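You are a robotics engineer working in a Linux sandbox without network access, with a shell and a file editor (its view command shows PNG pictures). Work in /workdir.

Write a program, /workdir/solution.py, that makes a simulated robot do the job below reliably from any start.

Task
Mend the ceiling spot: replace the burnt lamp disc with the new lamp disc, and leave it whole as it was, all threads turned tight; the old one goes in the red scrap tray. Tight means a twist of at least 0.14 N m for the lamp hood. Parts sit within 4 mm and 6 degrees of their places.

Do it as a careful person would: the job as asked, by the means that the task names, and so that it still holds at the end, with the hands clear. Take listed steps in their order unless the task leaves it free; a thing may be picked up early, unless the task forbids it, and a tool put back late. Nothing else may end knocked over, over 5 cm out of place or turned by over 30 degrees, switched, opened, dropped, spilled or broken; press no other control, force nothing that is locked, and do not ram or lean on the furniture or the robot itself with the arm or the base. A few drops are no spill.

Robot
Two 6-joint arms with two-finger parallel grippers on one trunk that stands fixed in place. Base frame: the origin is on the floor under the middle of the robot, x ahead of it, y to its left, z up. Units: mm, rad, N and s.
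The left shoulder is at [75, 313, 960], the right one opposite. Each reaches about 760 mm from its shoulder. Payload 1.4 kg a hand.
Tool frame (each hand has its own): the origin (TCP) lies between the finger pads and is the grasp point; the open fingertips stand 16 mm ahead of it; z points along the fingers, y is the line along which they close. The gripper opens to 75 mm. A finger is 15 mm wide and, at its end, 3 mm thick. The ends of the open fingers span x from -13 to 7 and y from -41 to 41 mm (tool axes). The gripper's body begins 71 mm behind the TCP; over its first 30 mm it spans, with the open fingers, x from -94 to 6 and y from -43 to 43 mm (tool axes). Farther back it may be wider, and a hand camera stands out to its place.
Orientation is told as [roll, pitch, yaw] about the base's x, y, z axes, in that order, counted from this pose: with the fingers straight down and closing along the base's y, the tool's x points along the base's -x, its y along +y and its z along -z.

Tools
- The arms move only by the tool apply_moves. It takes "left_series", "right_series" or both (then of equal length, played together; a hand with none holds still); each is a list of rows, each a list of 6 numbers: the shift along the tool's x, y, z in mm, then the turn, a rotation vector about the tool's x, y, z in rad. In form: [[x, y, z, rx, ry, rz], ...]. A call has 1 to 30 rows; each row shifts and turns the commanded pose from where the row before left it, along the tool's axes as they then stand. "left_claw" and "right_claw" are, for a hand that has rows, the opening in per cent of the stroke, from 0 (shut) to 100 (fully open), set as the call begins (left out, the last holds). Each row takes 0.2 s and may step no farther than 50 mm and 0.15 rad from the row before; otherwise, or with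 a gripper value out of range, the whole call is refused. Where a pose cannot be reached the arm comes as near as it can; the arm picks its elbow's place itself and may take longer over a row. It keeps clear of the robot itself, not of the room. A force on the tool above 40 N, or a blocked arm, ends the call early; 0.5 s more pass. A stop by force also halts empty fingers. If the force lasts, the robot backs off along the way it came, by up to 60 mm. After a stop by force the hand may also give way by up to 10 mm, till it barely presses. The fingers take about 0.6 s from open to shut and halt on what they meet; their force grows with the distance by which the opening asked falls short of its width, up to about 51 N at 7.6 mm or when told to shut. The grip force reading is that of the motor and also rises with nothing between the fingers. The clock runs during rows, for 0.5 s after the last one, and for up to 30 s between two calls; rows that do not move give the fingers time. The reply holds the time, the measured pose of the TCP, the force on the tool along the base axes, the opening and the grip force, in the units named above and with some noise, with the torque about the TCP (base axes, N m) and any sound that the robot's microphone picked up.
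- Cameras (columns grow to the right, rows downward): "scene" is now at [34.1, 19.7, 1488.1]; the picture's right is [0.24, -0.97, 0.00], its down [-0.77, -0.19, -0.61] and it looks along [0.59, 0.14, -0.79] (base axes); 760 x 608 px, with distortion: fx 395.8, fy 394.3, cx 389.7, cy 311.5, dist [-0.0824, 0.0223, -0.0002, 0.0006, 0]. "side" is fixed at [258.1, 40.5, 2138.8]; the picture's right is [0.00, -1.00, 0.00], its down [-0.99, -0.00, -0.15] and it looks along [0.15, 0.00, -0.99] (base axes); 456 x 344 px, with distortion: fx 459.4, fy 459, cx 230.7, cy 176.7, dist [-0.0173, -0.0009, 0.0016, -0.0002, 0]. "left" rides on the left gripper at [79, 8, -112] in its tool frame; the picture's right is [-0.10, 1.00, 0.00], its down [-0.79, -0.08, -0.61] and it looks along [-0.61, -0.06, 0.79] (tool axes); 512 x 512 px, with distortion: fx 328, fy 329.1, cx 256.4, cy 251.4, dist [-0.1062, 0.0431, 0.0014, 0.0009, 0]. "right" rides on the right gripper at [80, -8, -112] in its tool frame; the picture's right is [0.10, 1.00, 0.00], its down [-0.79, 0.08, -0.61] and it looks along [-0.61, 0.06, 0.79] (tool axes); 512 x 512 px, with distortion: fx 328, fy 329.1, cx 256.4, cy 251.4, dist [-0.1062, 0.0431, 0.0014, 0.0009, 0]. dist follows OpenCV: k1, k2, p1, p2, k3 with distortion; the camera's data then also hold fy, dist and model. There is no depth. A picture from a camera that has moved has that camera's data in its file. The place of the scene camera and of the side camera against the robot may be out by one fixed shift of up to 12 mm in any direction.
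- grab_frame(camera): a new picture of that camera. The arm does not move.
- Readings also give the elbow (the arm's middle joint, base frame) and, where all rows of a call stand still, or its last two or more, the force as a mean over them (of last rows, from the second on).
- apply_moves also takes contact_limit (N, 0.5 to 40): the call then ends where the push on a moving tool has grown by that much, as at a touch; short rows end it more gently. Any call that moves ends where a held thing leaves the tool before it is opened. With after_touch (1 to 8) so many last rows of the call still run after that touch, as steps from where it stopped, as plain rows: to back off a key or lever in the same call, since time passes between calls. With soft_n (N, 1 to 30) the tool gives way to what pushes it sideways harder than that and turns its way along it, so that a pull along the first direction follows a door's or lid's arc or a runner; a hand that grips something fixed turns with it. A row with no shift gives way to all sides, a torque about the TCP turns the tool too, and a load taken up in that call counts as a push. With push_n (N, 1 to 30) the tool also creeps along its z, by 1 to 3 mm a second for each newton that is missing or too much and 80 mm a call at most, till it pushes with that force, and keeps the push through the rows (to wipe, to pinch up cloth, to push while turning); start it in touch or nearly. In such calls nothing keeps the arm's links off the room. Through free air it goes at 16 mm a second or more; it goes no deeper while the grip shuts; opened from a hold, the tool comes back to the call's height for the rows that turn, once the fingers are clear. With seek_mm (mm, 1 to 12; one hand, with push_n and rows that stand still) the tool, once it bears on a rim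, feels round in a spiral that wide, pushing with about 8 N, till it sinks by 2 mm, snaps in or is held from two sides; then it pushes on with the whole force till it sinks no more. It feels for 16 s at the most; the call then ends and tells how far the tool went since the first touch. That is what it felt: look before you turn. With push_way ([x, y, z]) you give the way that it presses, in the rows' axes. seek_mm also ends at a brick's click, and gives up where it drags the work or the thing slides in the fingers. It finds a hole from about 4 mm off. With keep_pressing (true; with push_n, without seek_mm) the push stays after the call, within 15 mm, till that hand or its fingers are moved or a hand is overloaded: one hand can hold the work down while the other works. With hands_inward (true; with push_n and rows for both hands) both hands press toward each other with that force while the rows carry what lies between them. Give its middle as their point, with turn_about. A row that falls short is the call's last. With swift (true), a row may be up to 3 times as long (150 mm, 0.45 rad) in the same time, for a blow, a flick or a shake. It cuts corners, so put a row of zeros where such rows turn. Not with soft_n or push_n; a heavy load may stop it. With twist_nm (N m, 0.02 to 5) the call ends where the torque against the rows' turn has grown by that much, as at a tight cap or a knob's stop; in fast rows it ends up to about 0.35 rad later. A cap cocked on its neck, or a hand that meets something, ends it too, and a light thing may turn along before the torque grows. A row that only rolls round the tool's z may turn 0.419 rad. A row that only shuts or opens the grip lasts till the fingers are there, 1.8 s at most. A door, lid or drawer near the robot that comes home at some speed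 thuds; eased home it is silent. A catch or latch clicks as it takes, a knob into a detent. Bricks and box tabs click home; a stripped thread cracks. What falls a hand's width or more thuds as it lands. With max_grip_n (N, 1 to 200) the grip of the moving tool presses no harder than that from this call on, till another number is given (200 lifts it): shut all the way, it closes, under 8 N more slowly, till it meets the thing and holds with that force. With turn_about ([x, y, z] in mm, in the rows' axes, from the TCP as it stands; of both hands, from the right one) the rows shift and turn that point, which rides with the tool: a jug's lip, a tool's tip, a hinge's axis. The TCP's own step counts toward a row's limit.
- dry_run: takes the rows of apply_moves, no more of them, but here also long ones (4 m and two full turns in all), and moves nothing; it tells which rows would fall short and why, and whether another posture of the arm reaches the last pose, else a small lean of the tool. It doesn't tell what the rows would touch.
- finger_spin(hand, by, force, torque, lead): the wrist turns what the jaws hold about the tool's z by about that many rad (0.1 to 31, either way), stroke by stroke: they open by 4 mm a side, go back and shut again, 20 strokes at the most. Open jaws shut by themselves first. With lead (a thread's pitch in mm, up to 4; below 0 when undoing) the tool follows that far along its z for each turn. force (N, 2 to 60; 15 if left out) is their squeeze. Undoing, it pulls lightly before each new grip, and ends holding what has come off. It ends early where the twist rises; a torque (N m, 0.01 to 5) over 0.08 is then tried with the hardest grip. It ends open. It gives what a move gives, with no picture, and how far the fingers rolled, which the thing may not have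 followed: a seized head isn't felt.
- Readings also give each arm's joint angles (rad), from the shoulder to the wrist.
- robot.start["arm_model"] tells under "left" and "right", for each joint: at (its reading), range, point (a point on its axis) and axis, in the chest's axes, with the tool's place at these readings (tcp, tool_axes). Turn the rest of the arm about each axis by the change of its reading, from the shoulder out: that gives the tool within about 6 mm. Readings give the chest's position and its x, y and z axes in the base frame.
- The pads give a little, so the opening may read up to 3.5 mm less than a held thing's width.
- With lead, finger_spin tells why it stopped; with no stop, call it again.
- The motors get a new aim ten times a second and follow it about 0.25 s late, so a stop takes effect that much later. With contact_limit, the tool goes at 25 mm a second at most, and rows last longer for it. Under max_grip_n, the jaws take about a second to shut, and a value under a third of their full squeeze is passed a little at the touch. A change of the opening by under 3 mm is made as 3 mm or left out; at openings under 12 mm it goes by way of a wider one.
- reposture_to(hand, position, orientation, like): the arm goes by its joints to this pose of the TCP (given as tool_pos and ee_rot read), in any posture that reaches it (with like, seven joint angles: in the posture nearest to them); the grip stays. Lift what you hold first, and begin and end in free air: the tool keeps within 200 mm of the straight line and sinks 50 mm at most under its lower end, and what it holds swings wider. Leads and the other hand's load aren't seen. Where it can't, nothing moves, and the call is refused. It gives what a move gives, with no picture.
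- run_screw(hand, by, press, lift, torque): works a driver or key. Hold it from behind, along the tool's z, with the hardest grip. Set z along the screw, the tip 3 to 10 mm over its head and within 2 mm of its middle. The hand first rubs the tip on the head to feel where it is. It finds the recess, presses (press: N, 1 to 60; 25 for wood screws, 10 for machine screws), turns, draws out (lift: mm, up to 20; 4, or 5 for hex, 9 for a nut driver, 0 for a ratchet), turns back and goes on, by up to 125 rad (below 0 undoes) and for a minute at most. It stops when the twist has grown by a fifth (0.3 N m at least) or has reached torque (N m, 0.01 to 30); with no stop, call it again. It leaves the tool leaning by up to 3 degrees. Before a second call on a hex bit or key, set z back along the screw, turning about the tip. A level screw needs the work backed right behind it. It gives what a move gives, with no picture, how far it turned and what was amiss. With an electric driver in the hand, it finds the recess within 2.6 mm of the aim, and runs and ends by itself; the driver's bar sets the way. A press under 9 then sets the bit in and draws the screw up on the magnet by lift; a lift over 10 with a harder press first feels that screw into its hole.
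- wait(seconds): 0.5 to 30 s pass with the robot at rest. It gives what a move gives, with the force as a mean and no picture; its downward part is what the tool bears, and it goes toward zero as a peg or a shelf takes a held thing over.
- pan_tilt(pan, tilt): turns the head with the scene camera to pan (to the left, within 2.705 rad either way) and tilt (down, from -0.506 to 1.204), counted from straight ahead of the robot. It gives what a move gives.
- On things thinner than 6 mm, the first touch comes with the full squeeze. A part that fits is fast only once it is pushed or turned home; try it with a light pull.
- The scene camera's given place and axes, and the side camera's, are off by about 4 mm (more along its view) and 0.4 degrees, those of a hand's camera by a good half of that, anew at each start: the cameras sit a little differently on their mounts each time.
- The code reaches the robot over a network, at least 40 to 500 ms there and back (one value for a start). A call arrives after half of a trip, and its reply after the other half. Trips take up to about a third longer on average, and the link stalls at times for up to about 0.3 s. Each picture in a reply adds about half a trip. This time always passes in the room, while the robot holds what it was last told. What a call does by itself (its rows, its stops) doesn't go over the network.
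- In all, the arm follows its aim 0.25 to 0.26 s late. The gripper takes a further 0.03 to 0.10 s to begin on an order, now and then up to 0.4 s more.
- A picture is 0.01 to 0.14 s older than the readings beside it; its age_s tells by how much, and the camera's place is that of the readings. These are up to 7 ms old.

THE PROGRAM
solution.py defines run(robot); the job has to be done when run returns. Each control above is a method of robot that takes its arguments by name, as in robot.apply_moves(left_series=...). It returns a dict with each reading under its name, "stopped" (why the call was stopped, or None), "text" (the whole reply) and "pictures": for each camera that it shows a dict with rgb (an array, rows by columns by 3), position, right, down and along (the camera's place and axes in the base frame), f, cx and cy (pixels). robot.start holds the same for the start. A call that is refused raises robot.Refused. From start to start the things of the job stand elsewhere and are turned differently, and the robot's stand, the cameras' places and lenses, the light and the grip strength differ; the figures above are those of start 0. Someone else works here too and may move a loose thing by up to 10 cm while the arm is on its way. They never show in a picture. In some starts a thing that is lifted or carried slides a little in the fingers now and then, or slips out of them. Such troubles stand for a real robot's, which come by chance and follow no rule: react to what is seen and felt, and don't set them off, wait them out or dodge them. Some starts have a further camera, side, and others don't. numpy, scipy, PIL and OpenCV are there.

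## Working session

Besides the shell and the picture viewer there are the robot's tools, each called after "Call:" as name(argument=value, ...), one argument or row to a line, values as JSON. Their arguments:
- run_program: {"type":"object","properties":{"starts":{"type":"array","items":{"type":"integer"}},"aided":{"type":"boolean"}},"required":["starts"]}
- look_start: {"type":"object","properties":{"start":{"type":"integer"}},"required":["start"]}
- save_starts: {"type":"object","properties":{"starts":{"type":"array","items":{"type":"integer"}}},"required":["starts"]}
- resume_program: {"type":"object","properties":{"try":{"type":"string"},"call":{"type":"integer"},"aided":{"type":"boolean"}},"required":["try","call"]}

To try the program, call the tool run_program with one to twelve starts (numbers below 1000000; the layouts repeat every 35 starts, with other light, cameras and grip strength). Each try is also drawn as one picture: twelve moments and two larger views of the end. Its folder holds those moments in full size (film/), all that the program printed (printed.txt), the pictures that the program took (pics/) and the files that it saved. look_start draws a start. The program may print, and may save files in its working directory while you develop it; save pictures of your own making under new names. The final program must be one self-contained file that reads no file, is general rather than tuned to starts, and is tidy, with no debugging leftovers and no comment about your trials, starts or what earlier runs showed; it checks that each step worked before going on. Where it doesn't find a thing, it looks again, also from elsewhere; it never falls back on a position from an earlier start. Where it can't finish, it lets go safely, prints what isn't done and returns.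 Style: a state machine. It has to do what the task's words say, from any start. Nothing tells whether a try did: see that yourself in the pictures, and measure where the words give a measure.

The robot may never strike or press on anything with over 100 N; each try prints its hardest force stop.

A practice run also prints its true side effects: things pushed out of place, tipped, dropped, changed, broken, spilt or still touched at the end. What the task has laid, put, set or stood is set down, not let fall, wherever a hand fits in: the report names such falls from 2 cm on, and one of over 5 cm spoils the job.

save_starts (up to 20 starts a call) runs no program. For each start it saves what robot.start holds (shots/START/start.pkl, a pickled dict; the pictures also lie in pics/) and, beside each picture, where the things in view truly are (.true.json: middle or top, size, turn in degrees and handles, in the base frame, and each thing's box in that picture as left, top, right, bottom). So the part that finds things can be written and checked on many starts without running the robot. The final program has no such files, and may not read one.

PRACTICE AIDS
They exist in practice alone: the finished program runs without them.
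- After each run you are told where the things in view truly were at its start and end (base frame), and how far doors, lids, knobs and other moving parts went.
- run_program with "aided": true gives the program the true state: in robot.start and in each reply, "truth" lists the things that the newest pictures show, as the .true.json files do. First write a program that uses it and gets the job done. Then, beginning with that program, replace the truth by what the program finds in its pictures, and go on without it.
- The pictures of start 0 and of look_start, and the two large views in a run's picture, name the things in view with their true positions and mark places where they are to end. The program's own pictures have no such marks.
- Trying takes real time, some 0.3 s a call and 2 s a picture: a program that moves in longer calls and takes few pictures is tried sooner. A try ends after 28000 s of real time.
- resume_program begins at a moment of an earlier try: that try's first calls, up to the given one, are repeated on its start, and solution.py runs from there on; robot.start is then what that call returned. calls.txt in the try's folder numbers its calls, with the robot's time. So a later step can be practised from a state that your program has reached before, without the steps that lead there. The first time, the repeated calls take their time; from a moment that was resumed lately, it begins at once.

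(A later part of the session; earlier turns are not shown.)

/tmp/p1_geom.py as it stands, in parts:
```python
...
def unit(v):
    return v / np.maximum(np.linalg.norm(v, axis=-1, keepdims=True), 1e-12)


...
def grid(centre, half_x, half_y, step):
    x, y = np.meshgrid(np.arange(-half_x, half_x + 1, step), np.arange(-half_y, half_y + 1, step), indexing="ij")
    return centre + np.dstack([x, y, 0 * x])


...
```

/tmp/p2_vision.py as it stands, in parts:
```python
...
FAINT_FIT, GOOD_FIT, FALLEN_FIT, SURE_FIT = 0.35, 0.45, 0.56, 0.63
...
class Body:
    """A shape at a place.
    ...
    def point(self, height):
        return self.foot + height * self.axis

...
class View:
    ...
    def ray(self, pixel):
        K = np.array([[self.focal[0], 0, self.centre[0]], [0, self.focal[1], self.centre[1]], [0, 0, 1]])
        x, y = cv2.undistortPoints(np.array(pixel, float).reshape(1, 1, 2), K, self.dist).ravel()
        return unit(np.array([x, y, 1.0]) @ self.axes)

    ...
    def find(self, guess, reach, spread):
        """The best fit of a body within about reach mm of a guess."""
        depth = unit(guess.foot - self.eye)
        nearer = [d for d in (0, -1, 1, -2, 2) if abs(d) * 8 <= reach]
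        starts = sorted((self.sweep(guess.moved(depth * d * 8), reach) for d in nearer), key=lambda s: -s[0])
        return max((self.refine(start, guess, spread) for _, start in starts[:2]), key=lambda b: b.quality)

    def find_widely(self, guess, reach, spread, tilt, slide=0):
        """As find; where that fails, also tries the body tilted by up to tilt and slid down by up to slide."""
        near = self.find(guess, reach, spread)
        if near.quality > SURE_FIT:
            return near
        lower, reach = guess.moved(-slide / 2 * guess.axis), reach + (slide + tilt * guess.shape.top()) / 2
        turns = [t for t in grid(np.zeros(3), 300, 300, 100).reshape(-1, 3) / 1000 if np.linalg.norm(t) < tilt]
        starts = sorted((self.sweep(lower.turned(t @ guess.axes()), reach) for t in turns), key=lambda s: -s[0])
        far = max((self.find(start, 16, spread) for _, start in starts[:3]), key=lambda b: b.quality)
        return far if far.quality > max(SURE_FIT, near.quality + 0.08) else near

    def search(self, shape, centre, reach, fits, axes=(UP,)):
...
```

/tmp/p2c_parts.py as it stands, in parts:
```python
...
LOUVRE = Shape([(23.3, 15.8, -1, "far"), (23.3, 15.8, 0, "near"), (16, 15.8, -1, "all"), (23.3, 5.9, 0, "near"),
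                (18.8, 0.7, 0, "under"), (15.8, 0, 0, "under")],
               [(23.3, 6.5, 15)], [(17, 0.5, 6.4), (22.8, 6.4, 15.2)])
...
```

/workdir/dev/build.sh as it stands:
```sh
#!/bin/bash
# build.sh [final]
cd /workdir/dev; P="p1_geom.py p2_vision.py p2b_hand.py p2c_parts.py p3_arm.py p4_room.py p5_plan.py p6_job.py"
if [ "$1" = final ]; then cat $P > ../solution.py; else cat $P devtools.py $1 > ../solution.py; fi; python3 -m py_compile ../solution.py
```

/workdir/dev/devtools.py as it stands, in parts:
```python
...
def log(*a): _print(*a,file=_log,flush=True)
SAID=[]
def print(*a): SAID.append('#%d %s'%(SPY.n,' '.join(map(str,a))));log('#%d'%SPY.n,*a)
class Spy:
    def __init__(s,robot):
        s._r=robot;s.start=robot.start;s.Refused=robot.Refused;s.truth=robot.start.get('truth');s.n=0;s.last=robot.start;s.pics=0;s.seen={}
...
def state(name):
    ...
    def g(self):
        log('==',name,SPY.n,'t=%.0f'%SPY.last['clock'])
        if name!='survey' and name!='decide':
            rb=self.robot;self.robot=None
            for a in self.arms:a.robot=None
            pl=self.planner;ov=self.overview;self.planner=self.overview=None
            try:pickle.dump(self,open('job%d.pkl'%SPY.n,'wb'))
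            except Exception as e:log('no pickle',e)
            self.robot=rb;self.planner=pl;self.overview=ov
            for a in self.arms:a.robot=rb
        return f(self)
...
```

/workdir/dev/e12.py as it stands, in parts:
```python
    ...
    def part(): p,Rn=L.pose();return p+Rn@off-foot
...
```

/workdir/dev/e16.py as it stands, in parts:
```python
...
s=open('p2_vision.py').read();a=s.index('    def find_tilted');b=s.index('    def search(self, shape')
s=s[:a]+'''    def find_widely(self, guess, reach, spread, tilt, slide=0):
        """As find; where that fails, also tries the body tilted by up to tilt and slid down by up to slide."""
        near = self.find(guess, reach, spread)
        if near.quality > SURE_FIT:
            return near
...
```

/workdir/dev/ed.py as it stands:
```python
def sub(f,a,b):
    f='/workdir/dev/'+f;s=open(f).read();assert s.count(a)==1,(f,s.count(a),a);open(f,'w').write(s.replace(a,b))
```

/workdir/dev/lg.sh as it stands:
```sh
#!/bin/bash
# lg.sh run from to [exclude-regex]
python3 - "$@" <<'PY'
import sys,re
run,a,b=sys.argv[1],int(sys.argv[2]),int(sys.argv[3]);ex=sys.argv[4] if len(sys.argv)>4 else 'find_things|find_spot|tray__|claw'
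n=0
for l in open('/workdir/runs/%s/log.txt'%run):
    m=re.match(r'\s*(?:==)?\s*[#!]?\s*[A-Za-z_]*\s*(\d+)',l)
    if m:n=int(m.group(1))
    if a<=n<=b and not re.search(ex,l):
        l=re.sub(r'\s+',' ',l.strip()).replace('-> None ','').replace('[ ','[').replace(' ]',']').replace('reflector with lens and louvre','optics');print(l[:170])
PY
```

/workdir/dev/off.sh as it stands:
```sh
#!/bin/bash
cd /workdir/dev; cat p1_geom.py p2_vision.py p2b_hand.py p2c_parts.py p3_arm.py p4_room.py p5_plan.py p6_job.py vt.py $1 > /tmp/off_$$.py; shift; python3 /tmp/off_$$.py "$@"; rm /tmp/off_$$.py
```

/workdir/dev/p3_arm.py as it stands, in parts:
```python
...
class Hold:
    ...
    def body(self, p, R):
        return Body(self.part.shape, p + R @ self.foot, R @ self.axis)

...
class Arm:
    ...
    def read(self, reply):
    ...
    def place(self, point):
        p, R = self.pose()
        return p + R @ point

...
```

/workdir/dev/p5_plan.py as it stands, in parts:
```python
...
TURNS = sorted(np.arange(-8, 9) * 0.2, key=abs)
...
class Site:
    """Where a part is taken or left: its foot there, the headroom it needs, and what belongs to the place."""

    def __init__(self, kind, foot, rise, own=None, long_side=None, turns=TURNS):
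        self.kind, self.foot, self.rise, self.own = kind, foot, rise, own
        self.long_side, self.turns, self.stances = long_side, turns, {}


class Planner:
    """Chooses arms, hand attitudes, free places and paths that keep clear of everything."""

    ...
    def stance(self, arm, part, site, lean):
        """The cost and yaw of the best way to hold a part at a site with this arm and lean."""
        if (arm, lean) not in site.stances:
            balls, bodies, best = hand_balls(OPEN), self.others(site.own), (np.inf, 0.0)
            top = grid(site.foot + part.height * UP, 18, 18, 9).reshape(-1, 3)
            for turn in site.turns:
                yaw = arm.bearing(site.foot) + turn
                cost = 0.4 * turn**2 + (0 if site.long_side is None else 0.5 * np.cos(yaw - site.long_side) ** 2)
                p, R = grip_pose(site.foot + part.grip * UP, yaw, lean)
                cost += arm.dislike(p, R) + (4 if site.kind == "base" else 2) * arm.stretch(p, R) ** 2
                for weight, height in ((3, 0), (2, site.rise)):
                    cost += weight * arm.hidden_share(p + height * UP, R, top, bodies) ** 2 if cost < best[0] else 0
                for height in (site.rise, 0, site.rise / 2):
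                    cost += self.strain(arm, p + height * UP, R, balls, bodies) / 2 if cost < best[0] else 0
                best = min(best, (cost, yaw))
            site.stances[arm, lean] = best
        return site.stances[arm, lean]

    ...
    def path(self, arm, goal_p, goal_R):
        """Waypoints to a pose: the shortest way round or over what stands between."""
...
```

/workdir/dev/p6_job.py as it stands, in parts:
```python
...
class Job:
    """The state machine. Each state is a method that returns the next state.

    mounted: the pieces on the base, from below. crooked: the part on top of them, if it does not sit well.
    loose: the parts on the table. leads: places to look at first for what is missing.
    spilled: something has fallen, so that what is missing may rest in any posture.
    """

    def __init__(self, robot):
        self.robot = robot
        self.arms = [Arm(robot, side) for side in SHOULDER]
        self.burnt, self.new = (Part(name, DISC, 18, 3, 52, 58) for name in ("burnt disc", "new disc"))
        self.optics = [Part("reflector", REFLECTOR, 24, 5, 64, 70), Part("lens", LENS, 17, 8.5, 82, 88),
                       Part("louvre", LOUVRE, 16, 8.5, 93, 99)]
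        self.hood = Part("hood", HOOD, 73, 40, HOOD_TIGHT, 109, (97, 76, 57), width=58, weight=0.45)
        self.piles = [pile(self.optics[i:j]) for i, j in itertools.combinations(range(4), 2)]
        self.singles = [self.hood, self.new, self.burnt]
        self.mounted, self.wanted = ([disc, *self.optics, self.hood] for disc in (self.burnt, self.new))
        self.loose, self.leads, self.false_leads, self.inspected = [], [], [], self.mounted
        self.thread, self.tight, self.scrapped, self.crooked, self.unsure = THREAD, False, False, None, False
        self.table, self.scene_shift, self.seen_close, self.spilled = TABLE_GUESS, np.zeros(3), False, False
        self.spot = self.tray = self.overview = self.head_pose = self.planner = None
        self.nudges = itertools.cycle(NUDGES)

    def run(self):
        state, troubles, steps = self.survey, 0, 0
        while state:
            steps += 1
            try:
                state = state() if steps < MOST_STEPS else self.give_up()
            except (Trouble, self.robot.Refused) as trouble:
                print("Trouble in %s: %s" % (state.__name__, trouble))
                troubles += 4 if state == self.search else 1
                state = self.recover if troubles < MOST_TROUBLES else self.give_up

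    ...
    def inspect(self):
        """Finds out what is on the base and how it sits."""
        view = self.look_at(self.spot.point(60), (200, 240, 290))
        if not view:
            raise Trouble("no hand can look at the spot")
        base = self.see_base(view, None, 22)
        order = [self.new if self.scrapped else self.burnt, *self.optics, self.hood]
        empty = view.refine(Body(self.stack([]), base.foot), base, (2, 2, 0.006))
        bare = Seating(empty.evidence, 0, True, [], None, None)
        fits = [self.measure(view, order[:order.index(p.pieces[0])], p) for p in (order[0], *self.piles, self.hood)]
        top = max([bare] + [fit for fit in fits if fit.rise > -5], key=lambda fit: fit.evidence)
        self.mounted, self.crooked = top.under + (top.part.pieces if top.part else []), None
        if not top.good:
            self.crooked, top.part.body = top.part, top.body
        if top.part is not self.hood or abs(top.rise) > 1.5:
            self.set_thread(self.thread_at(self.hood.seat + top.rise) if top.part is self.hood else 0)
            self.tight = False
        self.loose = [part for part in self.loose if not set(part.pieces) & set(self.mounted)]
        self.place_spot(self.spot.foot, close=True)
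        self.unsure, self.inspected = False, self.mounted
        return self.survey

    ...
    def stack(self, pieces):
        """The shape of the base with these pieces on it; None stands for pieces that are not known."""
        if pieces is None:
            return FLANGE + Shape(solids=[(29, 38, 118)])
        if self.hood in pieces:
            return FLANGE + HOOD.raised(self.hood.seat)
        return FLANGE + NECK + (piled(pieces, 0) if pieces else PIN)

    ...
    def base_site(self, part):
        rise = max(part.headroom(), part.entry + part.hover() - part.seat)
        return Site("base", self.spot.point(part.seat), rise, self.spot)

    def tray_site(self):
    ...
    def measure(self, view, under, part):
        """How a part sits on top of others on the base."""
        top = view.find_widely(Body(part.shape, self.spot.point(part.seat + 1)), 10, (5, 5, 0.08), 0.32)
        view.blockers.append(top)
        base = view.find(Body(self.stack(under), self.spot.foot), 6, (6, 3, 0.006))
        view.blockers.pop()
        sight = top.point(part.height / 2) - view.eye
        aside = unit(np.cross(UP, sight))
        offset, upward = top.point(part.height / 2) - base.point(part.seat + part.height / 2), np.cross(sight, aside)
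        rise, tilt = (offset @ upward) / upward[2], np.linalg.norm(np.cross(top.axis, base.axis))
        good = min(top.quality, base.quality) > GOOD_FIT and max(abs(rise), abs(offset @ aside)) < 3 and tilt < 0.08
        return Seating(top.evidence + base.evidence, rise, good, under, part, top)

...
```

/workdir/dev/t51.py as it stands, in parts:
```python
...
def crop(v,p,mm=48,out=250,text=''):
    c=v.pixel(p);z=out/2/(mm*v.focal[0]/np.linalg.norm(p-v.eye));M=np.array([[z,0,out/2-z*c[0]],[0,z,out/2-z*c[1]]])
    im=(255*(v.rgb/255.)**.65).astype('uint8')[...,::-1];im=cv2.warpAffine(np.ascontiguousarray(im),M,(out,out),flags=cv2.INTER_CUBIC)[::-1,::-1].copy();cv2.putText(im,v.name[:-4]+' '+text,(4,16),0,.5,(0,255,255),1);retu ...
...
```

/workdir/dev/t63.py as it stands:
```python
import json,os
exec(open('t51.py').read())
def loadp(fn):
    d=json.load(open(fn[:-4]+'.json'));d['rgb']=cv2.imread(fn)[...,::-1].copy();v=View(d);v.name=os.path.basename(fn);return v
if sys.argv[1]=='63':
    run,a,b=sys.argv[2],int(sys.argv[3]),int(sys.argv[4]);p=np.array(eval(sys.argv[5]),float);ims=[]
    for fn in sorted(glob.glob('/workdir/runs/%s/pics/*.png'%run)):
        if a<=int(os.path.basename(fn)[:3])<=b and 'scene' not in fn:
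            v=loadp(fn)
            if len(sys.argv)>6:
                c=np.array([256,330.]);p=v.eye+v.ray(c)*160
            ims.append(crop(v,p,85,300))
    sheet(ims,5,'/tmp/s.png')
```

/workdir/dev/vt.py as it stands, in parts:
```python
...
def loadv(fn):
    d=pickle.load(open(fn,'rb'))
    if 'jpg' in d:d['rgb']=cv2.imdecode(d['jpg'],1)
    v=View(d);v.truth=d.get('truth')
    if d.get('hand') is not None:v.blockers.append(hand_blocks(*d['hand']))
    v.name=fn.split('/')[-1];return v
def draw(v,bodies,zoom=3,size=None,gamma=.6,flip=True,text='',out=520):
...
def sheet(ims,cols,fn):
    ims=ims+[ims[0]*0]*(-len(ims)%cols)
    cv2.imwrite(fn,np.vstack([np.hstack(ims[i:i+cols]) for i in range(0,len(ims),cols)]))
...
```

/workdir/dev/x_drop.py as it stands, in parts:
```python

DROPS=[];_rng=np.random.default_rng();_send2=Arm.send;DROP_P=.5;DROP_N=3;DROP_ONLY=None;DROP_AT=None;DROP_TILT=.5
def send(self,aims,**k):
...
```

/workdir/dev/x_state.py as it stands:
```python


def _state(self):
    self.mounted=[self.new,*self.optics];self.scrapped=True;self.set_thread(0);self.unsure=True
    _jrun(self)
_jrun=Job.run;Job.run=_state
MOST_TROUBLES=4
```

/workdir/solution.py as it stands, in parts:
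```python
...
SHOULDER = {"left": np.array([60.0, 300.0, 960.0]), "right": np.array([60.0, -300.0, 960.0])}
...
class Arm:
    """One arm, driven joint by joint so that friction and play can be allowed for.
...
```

```bash
cd /workdir/dev; ./lg.sh 052_start107 20 66 'search [0-9]+ \(|find |tray__|claw|glide|small_th' | cut -c1-175
```

```text
calibrate 21 (left B[444. -3.7 740.] ax[0. 0.] q0.00 e0 12 4) [7. 2. 1. -5. 28. 3. 0. 0. 2. -2. 10. 0.] [-3.47 1.73 -1.92] [438.3 -11.24 739.49] band [5. 25. 15. 14. 12. 
== survey 21 t=482
place_part 24 (hood B[351.7 81.8 738.9] ax[-0. -0.1] q0.96 e41) -> None
== inspect 24 t=489
measure 26 ( () new d) -> e74 rise -13.7 False B[435.2 -5.3 788.4] ax[1.5 -1.2] q0.40 e-0
measure 26 ( (new d) refle) -> e106 rise 11.1 False B[439.1 -9.6 816.2] ax[-0.9 1.9] q0.51 e22
measure 26 ( (new d) refle+lens) -> e131 rise -0.1 True B[437.8 -9. 806.8] ax[0.5 1.7] q0.62 e50
measure 26 ( (new d) refle+lens+louvr) -> e134 rise 14.6 False B[447.2 -20.8 812.9] ax[-18.1 24.9] q0.64 e55
measure 26 ( (new d refle) lens) -> e128 rise -1.0 True B[438.8 -9.1 822.5] ax[1.4 -0.7] q0.61 e43
measure 26 ( (new d refle) lens+louvr) -> e157 rise 11.5 False B[444.1 -16.4 830.] ax[-18.8 24.8] q0.65 e56
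measure 26 ( (new d refle lens) louvr) -> e119 rise 12.0 False B[443. -14.7 839.] ax[-1.3 5.2] q0.38 e-4
measure 26 ( (new d refle lens louvr) hood) -> e68 rise 0.7 False B[446.8 -9.9 779.7] ax[-2.7 0.2] q0.39 e-3
== survey 26 t=495
place_part 29 (hood B[352.5 82.6 739.3] ax[-0. -0.] q0.96 e41) -> None
== take_off 29 t=507
carry 29 (lens+louvr base[439. -10. 821.] None) -> (0.54 left 0.26 -0.69 0.26 -0.29 table[460. 180. 739.])
T 40 reflector 438 -8 816 y-53 t0 | frosted lens 438 -8 831 y-54 t0 | louvre 442 -10 847 y-67 t20
T 43 new disc 439 -8 801 y-120 t0 | reflector 439 -8 816 y-54 t0 | frosted lens 430 -4 849 y-55 t21 | louvre 437 -10 863 y-66 t0
see_hold 43 -> [3.44 1.99 21.68] [-25.01 -5.85 -96.65] gap 46.1
T 46 frosted lens 450 186 763 y-32 t20 | louvre 459 184 777 y-43 t1
see_hold 46 -> [3.05 2.22 22.74] [-25.31 -5.25 -96.6] gap 46.1
place_part 48 (lens+louvr B[458.4 182.2 747.6] ax[0.8 -0.4] q0.00 e0) -> None
== survey 50 t=548
T 53 frosted lens 447 187 748 y-30 t0 | louvre 450 186 764 y-50 t17
place_part 53 (hood B[353.6 81.2 739.3] ax[-0. -0.] q0.96 e41) -> None
place_part 53 (lens+louvr B[452. 183.4 739.1] ax[-0. 0.] q0.88 e30) -> None
== inspect 53 t=553
measure 55 ( () new d) -> e111 rise 1.3 True B[438.4 -10.8 794.1] ax[-1.9 2.8] q0.53 e22
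measure 55 ( (new d) refle) -> e176 rise 1.6 True B[439.1 -11.1 805.1] ax[0.5 0.3] q0.85 e87
measure 55 ( (new d) refle+lens) -> e167 rise -9.7 False B[437.9 -10.3 795.4] ax[1.7 -0.5] q0.79 e84
measure 55 ( (new d) refle+lens+louvr) -> e76 rise -18.4 False B[433.2 -5. 797.] ax[1.4 -0.2] q0.38 e-4
measure 55 ( (new d refle) lens) -> e173 rise -9.6 False B[438.6 -10.5 813.] ax[0.9 -0.6] q0.77 e72
measure 55 ( (new d refle) lens+louvr) -> e66 rise -17.7 False B[433.6 -5. 814.9] ax[0.9 -0.8] q0.32 e-17
measure 55 ( (new d refle lens) louvr) -> e78 rise -10.4 False B[437.2 -9.6 825.2] ax[-0.3 -2.8] q0.28 e-23
measure 55 ( (new d refle lens louvr) hood) -> e-23 rise -15.2 False B[427.1 -14.6 777.5] ax[-1.2 1.2] q0.19 e-56
== survey 55 t=559
place_part 58 (hood B[353.3 81.9 739.3] ax[-0. -0.] q0.95 e40) -> None
place_part 58 (lens+louvr B[451.3 184.3 739.5] ax[-0. -0.] q0.84 e27) -> None
== put_on 58 t=570
carry 58 (lens+louvr table[451. 184. 739.] base[438. -11. 821.]) -> (0.05 left 0.26 -0.29 0.26 -0.69 base[438. -11. 821.])
place_part 60 (lens B[445.6 185.9 742.2] ax[-0.1 -0.] q0.65 e49) -> None
#60 Trouble in put_on: the lens with louvre is not where it was
== recover 60 t=575
== put_aside 63 t=584
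== survey 63 t=584
place_part 66 (hood B[353.3 82. 739.3] ax[-0. -0.] q0.97 e41) -> None
place_part 66 (lens B[456.4 184.8 740.3] ax[0. -0.] q0.74 e18) -> None
== inspect 66 t=589
```

```bash
cd /workdir/dev; python3 - <<'E'
from ed import sub
sub('p2_vision.py','grid(np.zeros(3), 300, 300, 100)','grid(np.zeros(3), 500, 500, 100)')
E
cat > t65.py <<'E'
import warnings;warnings.simplefilter('ignore')
d='/workdir/runs/052_start107/';j=pickle.load(open(d+'job24.pkl','rb'));v=loadv(d+'v026.pkl')
base=v.find(Body(j.stack(None),j.spot.foot),22,(22,3,.006));j.spot=Body(j.stack(None),base.foot);print(base.foot,base.quality)
ims=[]
order=[j.new,*j.optics,j.hood]
for p in j.piles:
    under=order[:order.index(p.pieces[0])]
    g=Body(p.shape,j.spot.point(p.seat+1))
    for tilt in (.52,):
        top=v.find_widely(g,10,(5,5,.08),tilt);v.blockers.append(top);b=v.find(Body(j.stack(under),j.spot.foot),6,(6,3,.006));v.blockers.pop()
        print(p.name,tilt,top.foot,top.axis,'q%.2f e%.0f + %.0f'%(top.quality,top.evidence,b.evidence))
    if 'louvre' in p.name:ims.append(draw(v,[top],size=130,out=380))
g=Body(LOUVRE,np.array([444,-14,838.]),unit(np.array([-.18,.25,.95])));t=v.find(g,6,(5,5,.08));print(t.foot,t.axis,t.quality,t.evidence);ims.append(draw(v,[t],size=130,out=380))
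sheet(ims,4,'/tmp/s.png')
E
./off.sh t65.py
```

```text
[439.47 -10.07 740.05] 0.806640491503605
reflector 0.52 [438.68  -9.22 815.  ] [ 0.02 -0.01  1.  ] q0.52 e26 + 85
reflector with lens 0.52 [437.84  -9.02 806.81] [0.   0.02 1.  ] q0.62 e50 + 82
reflector with lens with louvre 0.52 [446.65 -17.26 808.91] [-0.04  0.05  1.  ] q0.39 e-4 + 80
lens 0.52 [438.4   -8.72 824.27] [-0.    0.01  1.  ] q0.62 e45 + 83
lens with louvre 0.52 [443.95 -16.34 830.1 ] [-0.18  0.25  0.95] q0.66 e58 + 100
louvre 0.52 [445.35 -15.73 838.  ] [-0.    0.03  1.  ] q0.36 e-8 + 124
[443.3  -15.08 839.25] [-0.2   0.28  0.94] 0.5717358562021573 33.14502024701635
```

View /tmp/s.png

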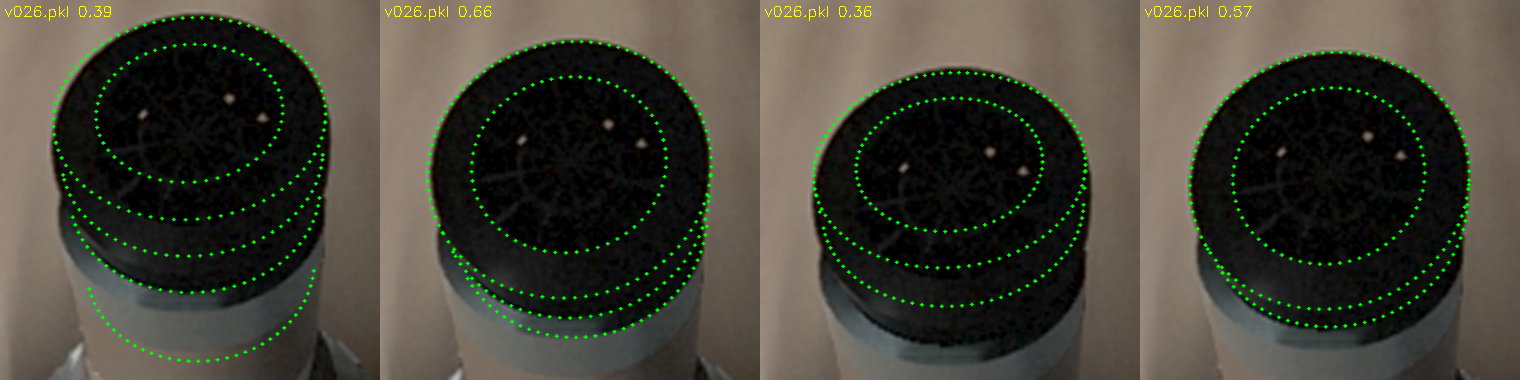

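```bash
cd /workdir/dev; python3 - <<'E'
from ed import sub
sub('p2_vision.py','''    def find_widely(self, guess, reach, spread, tilt, slide=0):
        """As find; where that fails, also tries the body tilted by up to tilt and slid down by up to slide."""
''','''    def find_widely(self, guess, reach, spread, tilt, slide=0, enough=SURE_FIT):
        """As find; where that fails, also tries the body tilted by up to tilt and slid down by up to slide.

        enough: the quality that such a fit needs in order to replace a poor one.
        """
''')
sub('p2_vision.py','''        return far if far.quality > max(SURE_FIT, near.quality + 0.08) else near
''','''        needed = SURE_FIT if near.quality > GOOD_FIT else enough
        return far if far.quality > max(needed, near.quality + 0.08) else near
''')
sub('p6_job.py','''        top = view.find_widely(Body(part.shape, self.spot.point(part.seat + 1)), 10, (5, 5, 0.08), 0.32)
''','''        guess = Body(part.shape, self.spot.point(part.seat + 1))
        top = view.find_widely(guess, 10, (5, 5, 0.08), 0.48 if part in self.optics else 0.32, enough=0.5)
''')
sub('p6_job.py','''        top = max([bare] + [fit for fit in fits if fit.rise > -5], key=lambda fit: fit.evidence)
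''','''        top = max([bare] + [fit for fit in fits if fit.rise > -5],
                  key=lambda fit: fit.evidence - (0 if fit.good else 15 * (len(fit.part.pieces) - 1)))
''')
sub('p6_job.py','''        return Site("base", self.spot.point(part.seat), rise, self.spot)
''','''        hinge = np.arctan2(part.body.axis[0], -part.body.axis[1]) if part is self.crooked else None
        return Site("base", self.spot.point(part.seat), rise, self.spot, hinge)
''')
sub('p5_plan.py','''    """Where a part is taken or left: its foot there, the headroom it needs, and what belongs to the place."""

    def __init__(self, kind, foot, rise, own=None, long_side=None, turns=TURNS):
        self.kind, self.foot, self.rise, self.own = kind, foot, rise, own
        self.long_side, self.turns, self.stances = long_side, turns, {}
''','''    """Where a part is taken or left: its foot there, the headroom it needs, and what belongs to the place.

    closing: the heading along which the fingers should close, if it matters.
    """

    def __init__(self, kind, foot, rise, own=None, closing=None, turns=TURNS):
        self.kind, self.foot, self.rise, self.own = kind, foot, rise, own
        self.closing, self.turns, self.stances = closing, turns, {}
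''')
sub('p5_plan.py','(0 if site.long_side is None else 0.5 * np.cos(yaw - site.long_side) ** 2)','(0 if site.closing is None else 0.5 * np.cos(yaw - site.closing) ** 2)')
E
./build.sh x_state.py
```

```text
(no output)
```

Call:
resume_program(
  try="049_start107",
  call=217,
  aided=true,
)

```text
start 107: the program ran to its end; ended at 916 s after 240 calls; force stops 0; side effects: none; picture: runs/053_start107/film.png
truly, at the start (base frame, mm): spot lamp base middle [437.0, -8.0, 769.0], turned -53.0 degrees; new lamp disc middle [433.0, 181.0, 749.0], turned -98.0 degrees; frosted lens middle [437.0, -8.0, 830.0], turned -53.0 degrees; louvre middle [437.0, -8.0, 841.0], turned -53.0 degrees; lamp hood middle [437.0, -8.0, 817.0], turned -53.0 degrees; red scrap tray top [583.0, 75.0, 744.0], turned 90.0 degrees; spout middle [170.0, 379.0, 754.0], turned -5.0 degrees; scrap tray middle [583.0, 75.0, 751.0], turned 90.0 degrees; riser pipe middle [180.0, 470.0, 770.0], turned -45.0 degrees; press top middle [233.0, 530.0, 750.0], turned -45.0 degrees
truly, at the end (base frame, mm): spot lamp base middle [438.0, -8.0, 769.0], turned -59.0 degrees; reflector middle [437.0, -8.0, 816.0], turned -60.0 degrees; frosted lens middle [438.0, -8.0, 830.0], turned -60.0 degrees; louvre middle [437.0, -8.0, 841.0], turned -74.0 degrees; lamp hood middle [438.0, -8.0, 817.0], turned 85.0 degrees; burnt lamp disc middle [583.0, 71.0, 753.0], turned -22.0 degrees; red scrap tray top [583.0, 75.0, 744.0], turned 90.0 degrees; riser pipe middle [180.0, 470.0, 770.0], turned -45.0 degrees; spout middle [170.0, 379.0, 754.0], turned -5.0 degrees; press top middle [233.0, 530.0, 750.0], turned -45.0 degrees; pump body middle [57.0, 551.0, 769.0],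 turned -45.0 degrees; leaflet middle [253.0, 749.0, 873.0], turned -45.0 degrees
#119 put_on: the louvre does not seem to sit well
#240 Done: the new disc is in, the hood is tight and the burnt disc lies in the tray.
#240 end clock 915 pics 83 cpu 50
```

```bash
cd /workdir/dev; ./lg.sh 053_start107 24 130 'search [0-9]+ \(|find |tray__|claw|glide|small_th|place_part|see_hold|== surv' | grep -v "measure.*rise -[0-9][0-9]\|e-[0-9]" | cut -c1-165
```

```text
== inspect 24 t=490
measure 26 ( (new d) refle) -> e114 rise 9.9 False B[438.2 -9.2 811.6] ax[1.1 -0.2] q0.52 e25
measure 26 ( (new d) refle+lens) -> e133 rise -1.0 True B[438. -9.2 801.] ax[0.9 0.] q0.60 e44
measure 26 ( (new d) refle+lens+louvr) -> e149 rise 14.3 False B[446.8 -20.8 808.9] ax[-18.5 24.5] q0.65 e58
measure 26 ( (new d refle) lens) -> e135 rise -0.9 True B[438. -9. 819.] ax[1.3 -0.4] q0.61 e43
measure 26 ( (new d refle) lens+louvr) -> e157 rise 11.5 False B[443.1 -16.6 826.1] ax[-16.6 26.1] q0.64 e53
measure 26 ( (new d refle lens) louvr) -> e157 rise 9.5 False B[442.5 -14.6 835.7] ax[-21.6 26.5] q0.59 e37
== take_off 29 t=509
carry 29 (louvr base[439. -10. 829.] None) -> (0.57 left 0.26 -0.69 0.26 -0.29 table[460. 180. 736.])
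T 40 frosted lens 438 -7 831 y-54 t0
T 43 frosted lens 438 -8 830 y-54 t0 | louvre 439 -9 857 y-65 t2
T 46 louvre 461 186 765 y-42 t0
T 53 louvre 461 185 748 y-42 t0
== inspect 53 t=553
measure 55 ( (new d) refle) -> e159 rise 11.1 False B[438.1 -10.5 811.8] ax[0.1 0.1] q0.73 e68
measure 55 ( (new d) refle+lens) -> e171 rise 0.0 True B[437.7 -10.3 801.2] ax[0.5 -0.1] q0.76 e80
measure 55 ( (new d refle) lens) -> e183 rise 0.1 True B[437.9 -10.3 819.1] ax[0.4 -0.1] q0.86 e95
measure 55 ( (new d refle lens) louvr) -> e139 rise -9.9 False B[437.3 -9.8 820.9] ax[0.9 -0.8] q0.65 e49
== put_on 58 t=570
carry 58 (louvr table[460. 182. 736.] base[438. -11. 829.]) -> (0.07 left 0.26 -0.29 0.26 -0.69 base[438. -11. 829.])
T 66 louvre 461 186 748 y-43 t0
T 69 louvre 436 -10 864 y-66 t1
T 71 louvre 447 0 874 y-65 t0
T 73 louvre 437 -3 854 y-66 t0
T 75 louvre 439 -5 852 y-66 t1
T 77 louvre 440 -8 848 y-67 t1
T 79 new disc 438 -8 801 y-120 t1 | reflector 438 -8 816 y-53 t2 | frosted lens 439 -8 831 y-54 t2 | louvre 441 -8 847 y-67 t0
T 81 new disc 438 -9 801 y-119 t0 | reflector 439 -9 816 y-53 t0 | frosted lens 440 -10 830 y-52 t0 | louvre 440 -10 844 y-68 t7
slip_on 81 (left (0 0)) -> False foot [1.07 -0.7 96.99] F[-0.6 2.3 11.9]
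T 84 louvre 443 -4 865 y-66 t2
T 86 louvre 442 -5 859 y-66 t1
T 88 louvre 438 -8 849 y-66 t1
T 90 frosted lens 440 -9 831 y-52 t1 | louvre 438 -7 847 y-66 t1
T 92 frosted lens 440 -10 831 y-52 t0
slip_on 92 (left (0 0)) -> False foot [0.5 0.8 98.54] F[0.9 -0.1 7.8]
T 95 frosted lens 440 -10 830 y-52 t0 | louvre 443 -3 871 y-66 t1
T 97 louvre 440 -5 858 y-66 t1
T 99 louvre 438 -6 852 y-66 t0
T 101 louvre 439 -7 848 y-66 t1
T 103 frosted lens 440 -9 831 y-52 t1 | louvre 439 -7 847 y-66 t1
T 105 frosted lens 440 -10 830 y-52 t0 | louvre 439 -7 847 y-67 t1
slip_on 105 (left (-1.20 0)) -> False foot [1.36 0.78 98.69] F[1.4 0.2 7.4]
T 108 new disc 439 -9 801 y-119 t0 | louvre 442 -2 867 y-66 t1
T 110 louvre 442 -8 861 y-66 t1
T 112 louvre 441 -7 851 y-66 t0
T 114 louvre 440 -11 850 y-67 t1
T 116 new disc 438 -9 801 y-119 t0 | frosted lens 440 -10 830 y-53 t0 | louvre 440 -10 841 y-67 t1
slip_on 116 (left (1.20 0)) -> True foot [1.31 -1.29 95.45] F[-0.1 0.6 2.5]
T 119 new disc 439 -9 801 y-119 t0 | louvre 440 -10 841 y-67 t0
measure 119 ( (new d refle lens) louvr) -> e162 rise 3.9 False B[439. -13. 831.1] ax[-0.1 -1.5] q0.77 e71
#119 Trouble in put_on: the louvre does not seem to sit well
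== recover 119 t=660
== put_aside 121 t=663
== inspect 124 t=669
measure 126 ( (new d) refle) -> e129 rise 10.6 False B[438.7 -13.3 809.1] ax[4.5 -5.4] q0.55 e20
measure 126 ( (new d) refle+lens) -> e134 rise 1.2 True B[438.3 -13. 800.5] ax[1.4 -1.3] q0.64 e35
measure 126 ( (new d) refle+lens+louvr) -> e158 rise 1.5 True B[437.5 -12.3 801.4] ax[1.4 -1.] q0.84 e59
measure 126 ( (new d refle) lens) -> e146 rise 0.0 True B[437.4 -12.2 817.8] ax[4.9 -3.8] q0.68 e36
measure 126 ( (new d refle) lens+louvr) -> e159 rise 2.0 True B[437.7 -12.7 819.7] ax[1.1 -0.2] q0.85 e48
measure 126 ( (new d refle lens) louvr) -> e156 rise 1.6 True B[437.1 -12.2 831.2] ax[1.4 -0.1] q0.97 e43
measure 126 ( (new d refle lens louvr) hood) -> e93 rise -4.6 False B[435.8 -10.2 778.] ax[0.4 -0.9] q0.51 e13
== put_on 129 t=682
carry 129 (hood table[351. 83. 736.] base[437. -12. 781.]) -> (0.16 left 0.40 -0.64 0.40 -0.29 base[437. -12. 781.])
```

```bash
cd /workdir/dev; python3 - <<'E'
import glob,os
for r in ('105','110'):
  d='/workdir/runs/049_start%s/'%r
  g=[l.split() for l in open(d+'calls.txt') if 'grab_frame' in l];p=sorted(os.path.basename(f) for f in glob.glob(d+'pics/*.png') if '/000' not in f)
  print(' '.join(('\n%s@%s'%(b[:-4],a[0]) if 'scene' in b else b[:3]+b[4]) for a,b in zip(g,p)))
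E
```

```text
005_scene@4 008l 010l 013l 015l 018l 020l 023l 025l 028l 
032_scene@25 035l 037l 040l 042l 053l 061l 069l 077l 085l 092l 100l 
111_scene@86 113l 115l 117l 120l 122l 125l 
133_scene@106 135l 137l 139l 142l 144l 147l 
152_scene@123 
163_scene@133 165l 
169_scene@138 171l 175r 177r 179r 181r 183r 186r 188r 190r 192r 194r 196r 198r 202r 208r 
212_scene@177 214l 216l 218l 220l 224l 226l 228l 230l 232l 234l 237l 
240_scene@204 242l 244l 246l 248l 251l 
256_scene@219 
266_scene@229 268l 
271_scene@234 273l 275l 278l 280l 283l 285l 288l 290l 292l 294l 296l 298l 301l 
305_scene@266 307l 309l 311l 313l 316l 318l 320l 322l 325l 327l 329l 332l 334l 336l 338l 340l 343l 346l 348l 350l 352l 354l 357l 359l 361l 363l 365l 367l 
373_scene@331 
383_scene@341 385l 
388_scene@346 390l 393l 395l 397l 399l 402l 404l 406l 408l 411l 413l 416l 
419_scene@376 421l 423l 425l 427l 430l 432l 434l 436l 438l 441l 443l 445l 448l 
451_scene@407 453l 455l 457l 459l 465l 472l 478l 484l 491l 497l 511l 524l 
527_scene@480

005_scene@4 008l 010l 013l 015l 018l 020l 023l 025l 028l 
031_scene@25 033l 036l 038l 041l 052l 060l 068l 076l 084l 092l 099l 
110_scene@86 112l 114l 116l 119l 121l 124l 
132_scene@106 134l 136l 138l 140l 143l 146l 
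154_scene@126 156l 158l 160l 162l 164l 168l 173l 
177_scene@147 180l 182l 184l 187l 190l 
203_scene@171 205l 
208_scene@176 210l 212l 214l 217l 220l 223l 226l 228l 230l 232l 234l 236l 239l 
243_scene@209 245l 247l 249l 251l 254l 256l 259l 261l 263l 266l 
269_scene@234 271l 273l 275l 278l 280l 283l 286l 288l 290l 292l 294l 296l 298l 300l 303l 
306_scene@270 308l 310l 312l 314l 321l 327l 334l 340l 347l 353l 366l 380l 
384_scene@343
```

```bash
cd /workdir/dev; cat > t66.py <<'E'
exec(open('t63.py').read())
run=sys.argv[2];ims=[]
for n in sys.argv[3].split(','):
    fn=glob.glob('/workdir/runs/%s/pics/%s_*.png'%(run,n))[0];v=loadp(fn)
    ims.append(crop(v,v.eye+v.ray(np.array([256,215.]))*160,85,250))
sheet(ims,6,'/tmp/s.png')
E
./off.sh t66.py 66 049_start105 139,142,144,147,165,171,246,248,251,268,273,301,313,316,322,329,340,367
```

```text
(no output)
```

View /tmp/s.png

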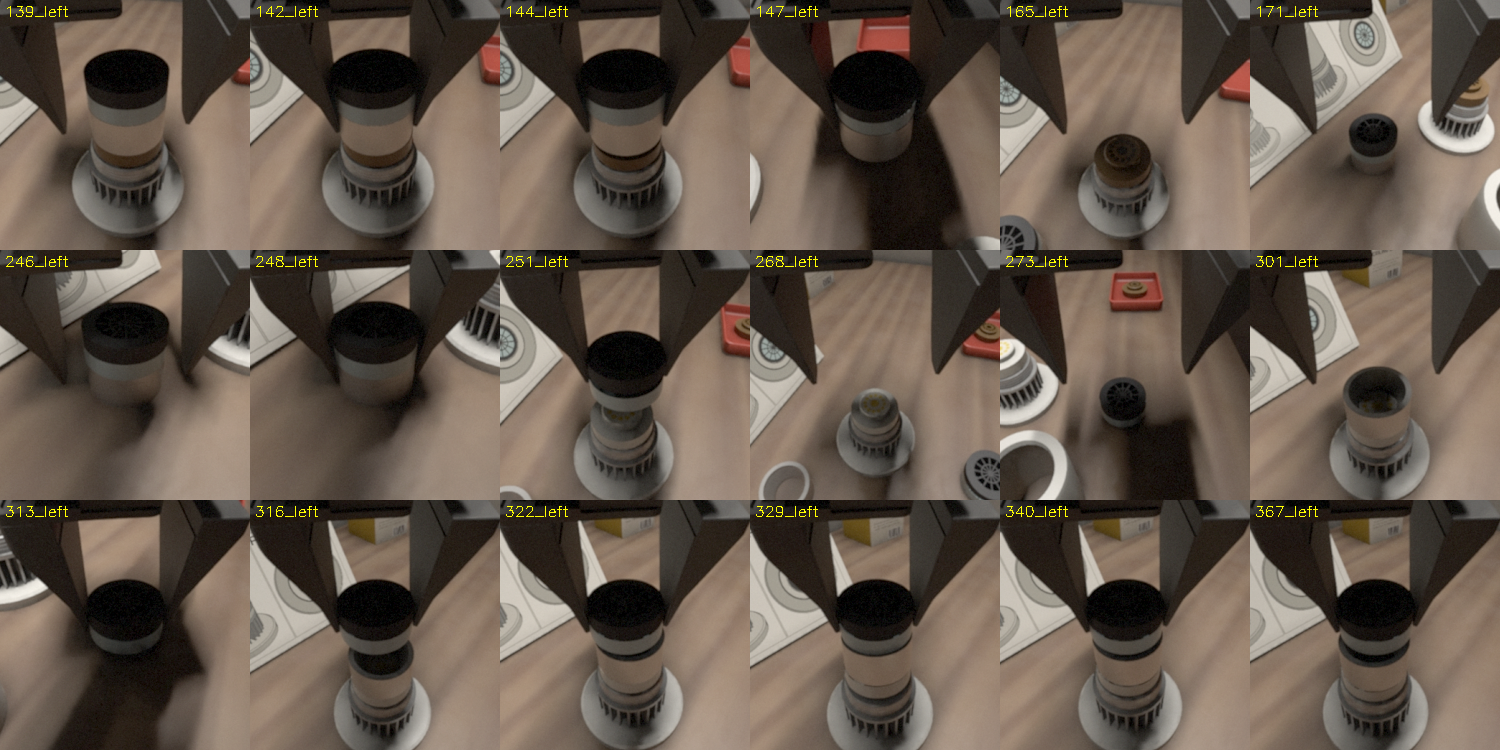

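```bash
cd /workdir/dev; python3 - <<'E'
from ed import sub
sub('p6_job.py','''        self.robot = robot
        self.arms = [Arm(robot, side) for side in SHOULDER]
''','''        self.robot, self.failures = robot, (Trouble, robot.Refused, ValueError, IndexError, cv2.error)
        self.arms = [Arm(robot, side) for side in SHOULDER]
''')
sub('p6_job.py','''            except (Trouble, self.robot.Refused) as trouble:
                print("Trouble in''','''            except self.failures as trouble:
                print("Trouble in''')
sub('p6_job.py','''            except (Trouble, self.robot.Refused) as trouble:
                print("Trouble while''','''            except self.failures as trouble:
                print("Trouble while''')
sub('p6_job.py','''    spilled: something has fallen, so that what is missing may rest in any posture.
''','''    spilled: something has fallen, so that what is missing may rest in any posture.
    failures: what a step raises when it goes wrong, is refused or gets a picture with nothing to fit.
''')
sub('devtools.py','''            rb=self.robot;self.robot=None
''','''            rb=self.robot;self.robot=None;fl=self.failures;self.failures=None
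''')
sub('devtools.py','''            self.robot=rb;self.planner''','''            self.failures=fl;self.robot=rb;self.planner''')
sub('devtools.py','''def print(*a): SAID''','''def print(*a):
    if sys.exc_info()[0] and not issubclass(sys.exc_info()[0],Trouble):SAID.append('Traceback'+traceback.format_exc());log(traceback.format_exc())
    SAID''')
E
mkdir -p old/c11; cp p*.py old/c11; ./build.sh final; cp ../solution.py old/c11/solution_final.py; sed -i 's/DROP_N=3/DROP_N=2/; s/DROP_P=.5/DROP_P=.4/' x_drop.py; ./build.sh x_drop.py
```

```text
(no output)
```

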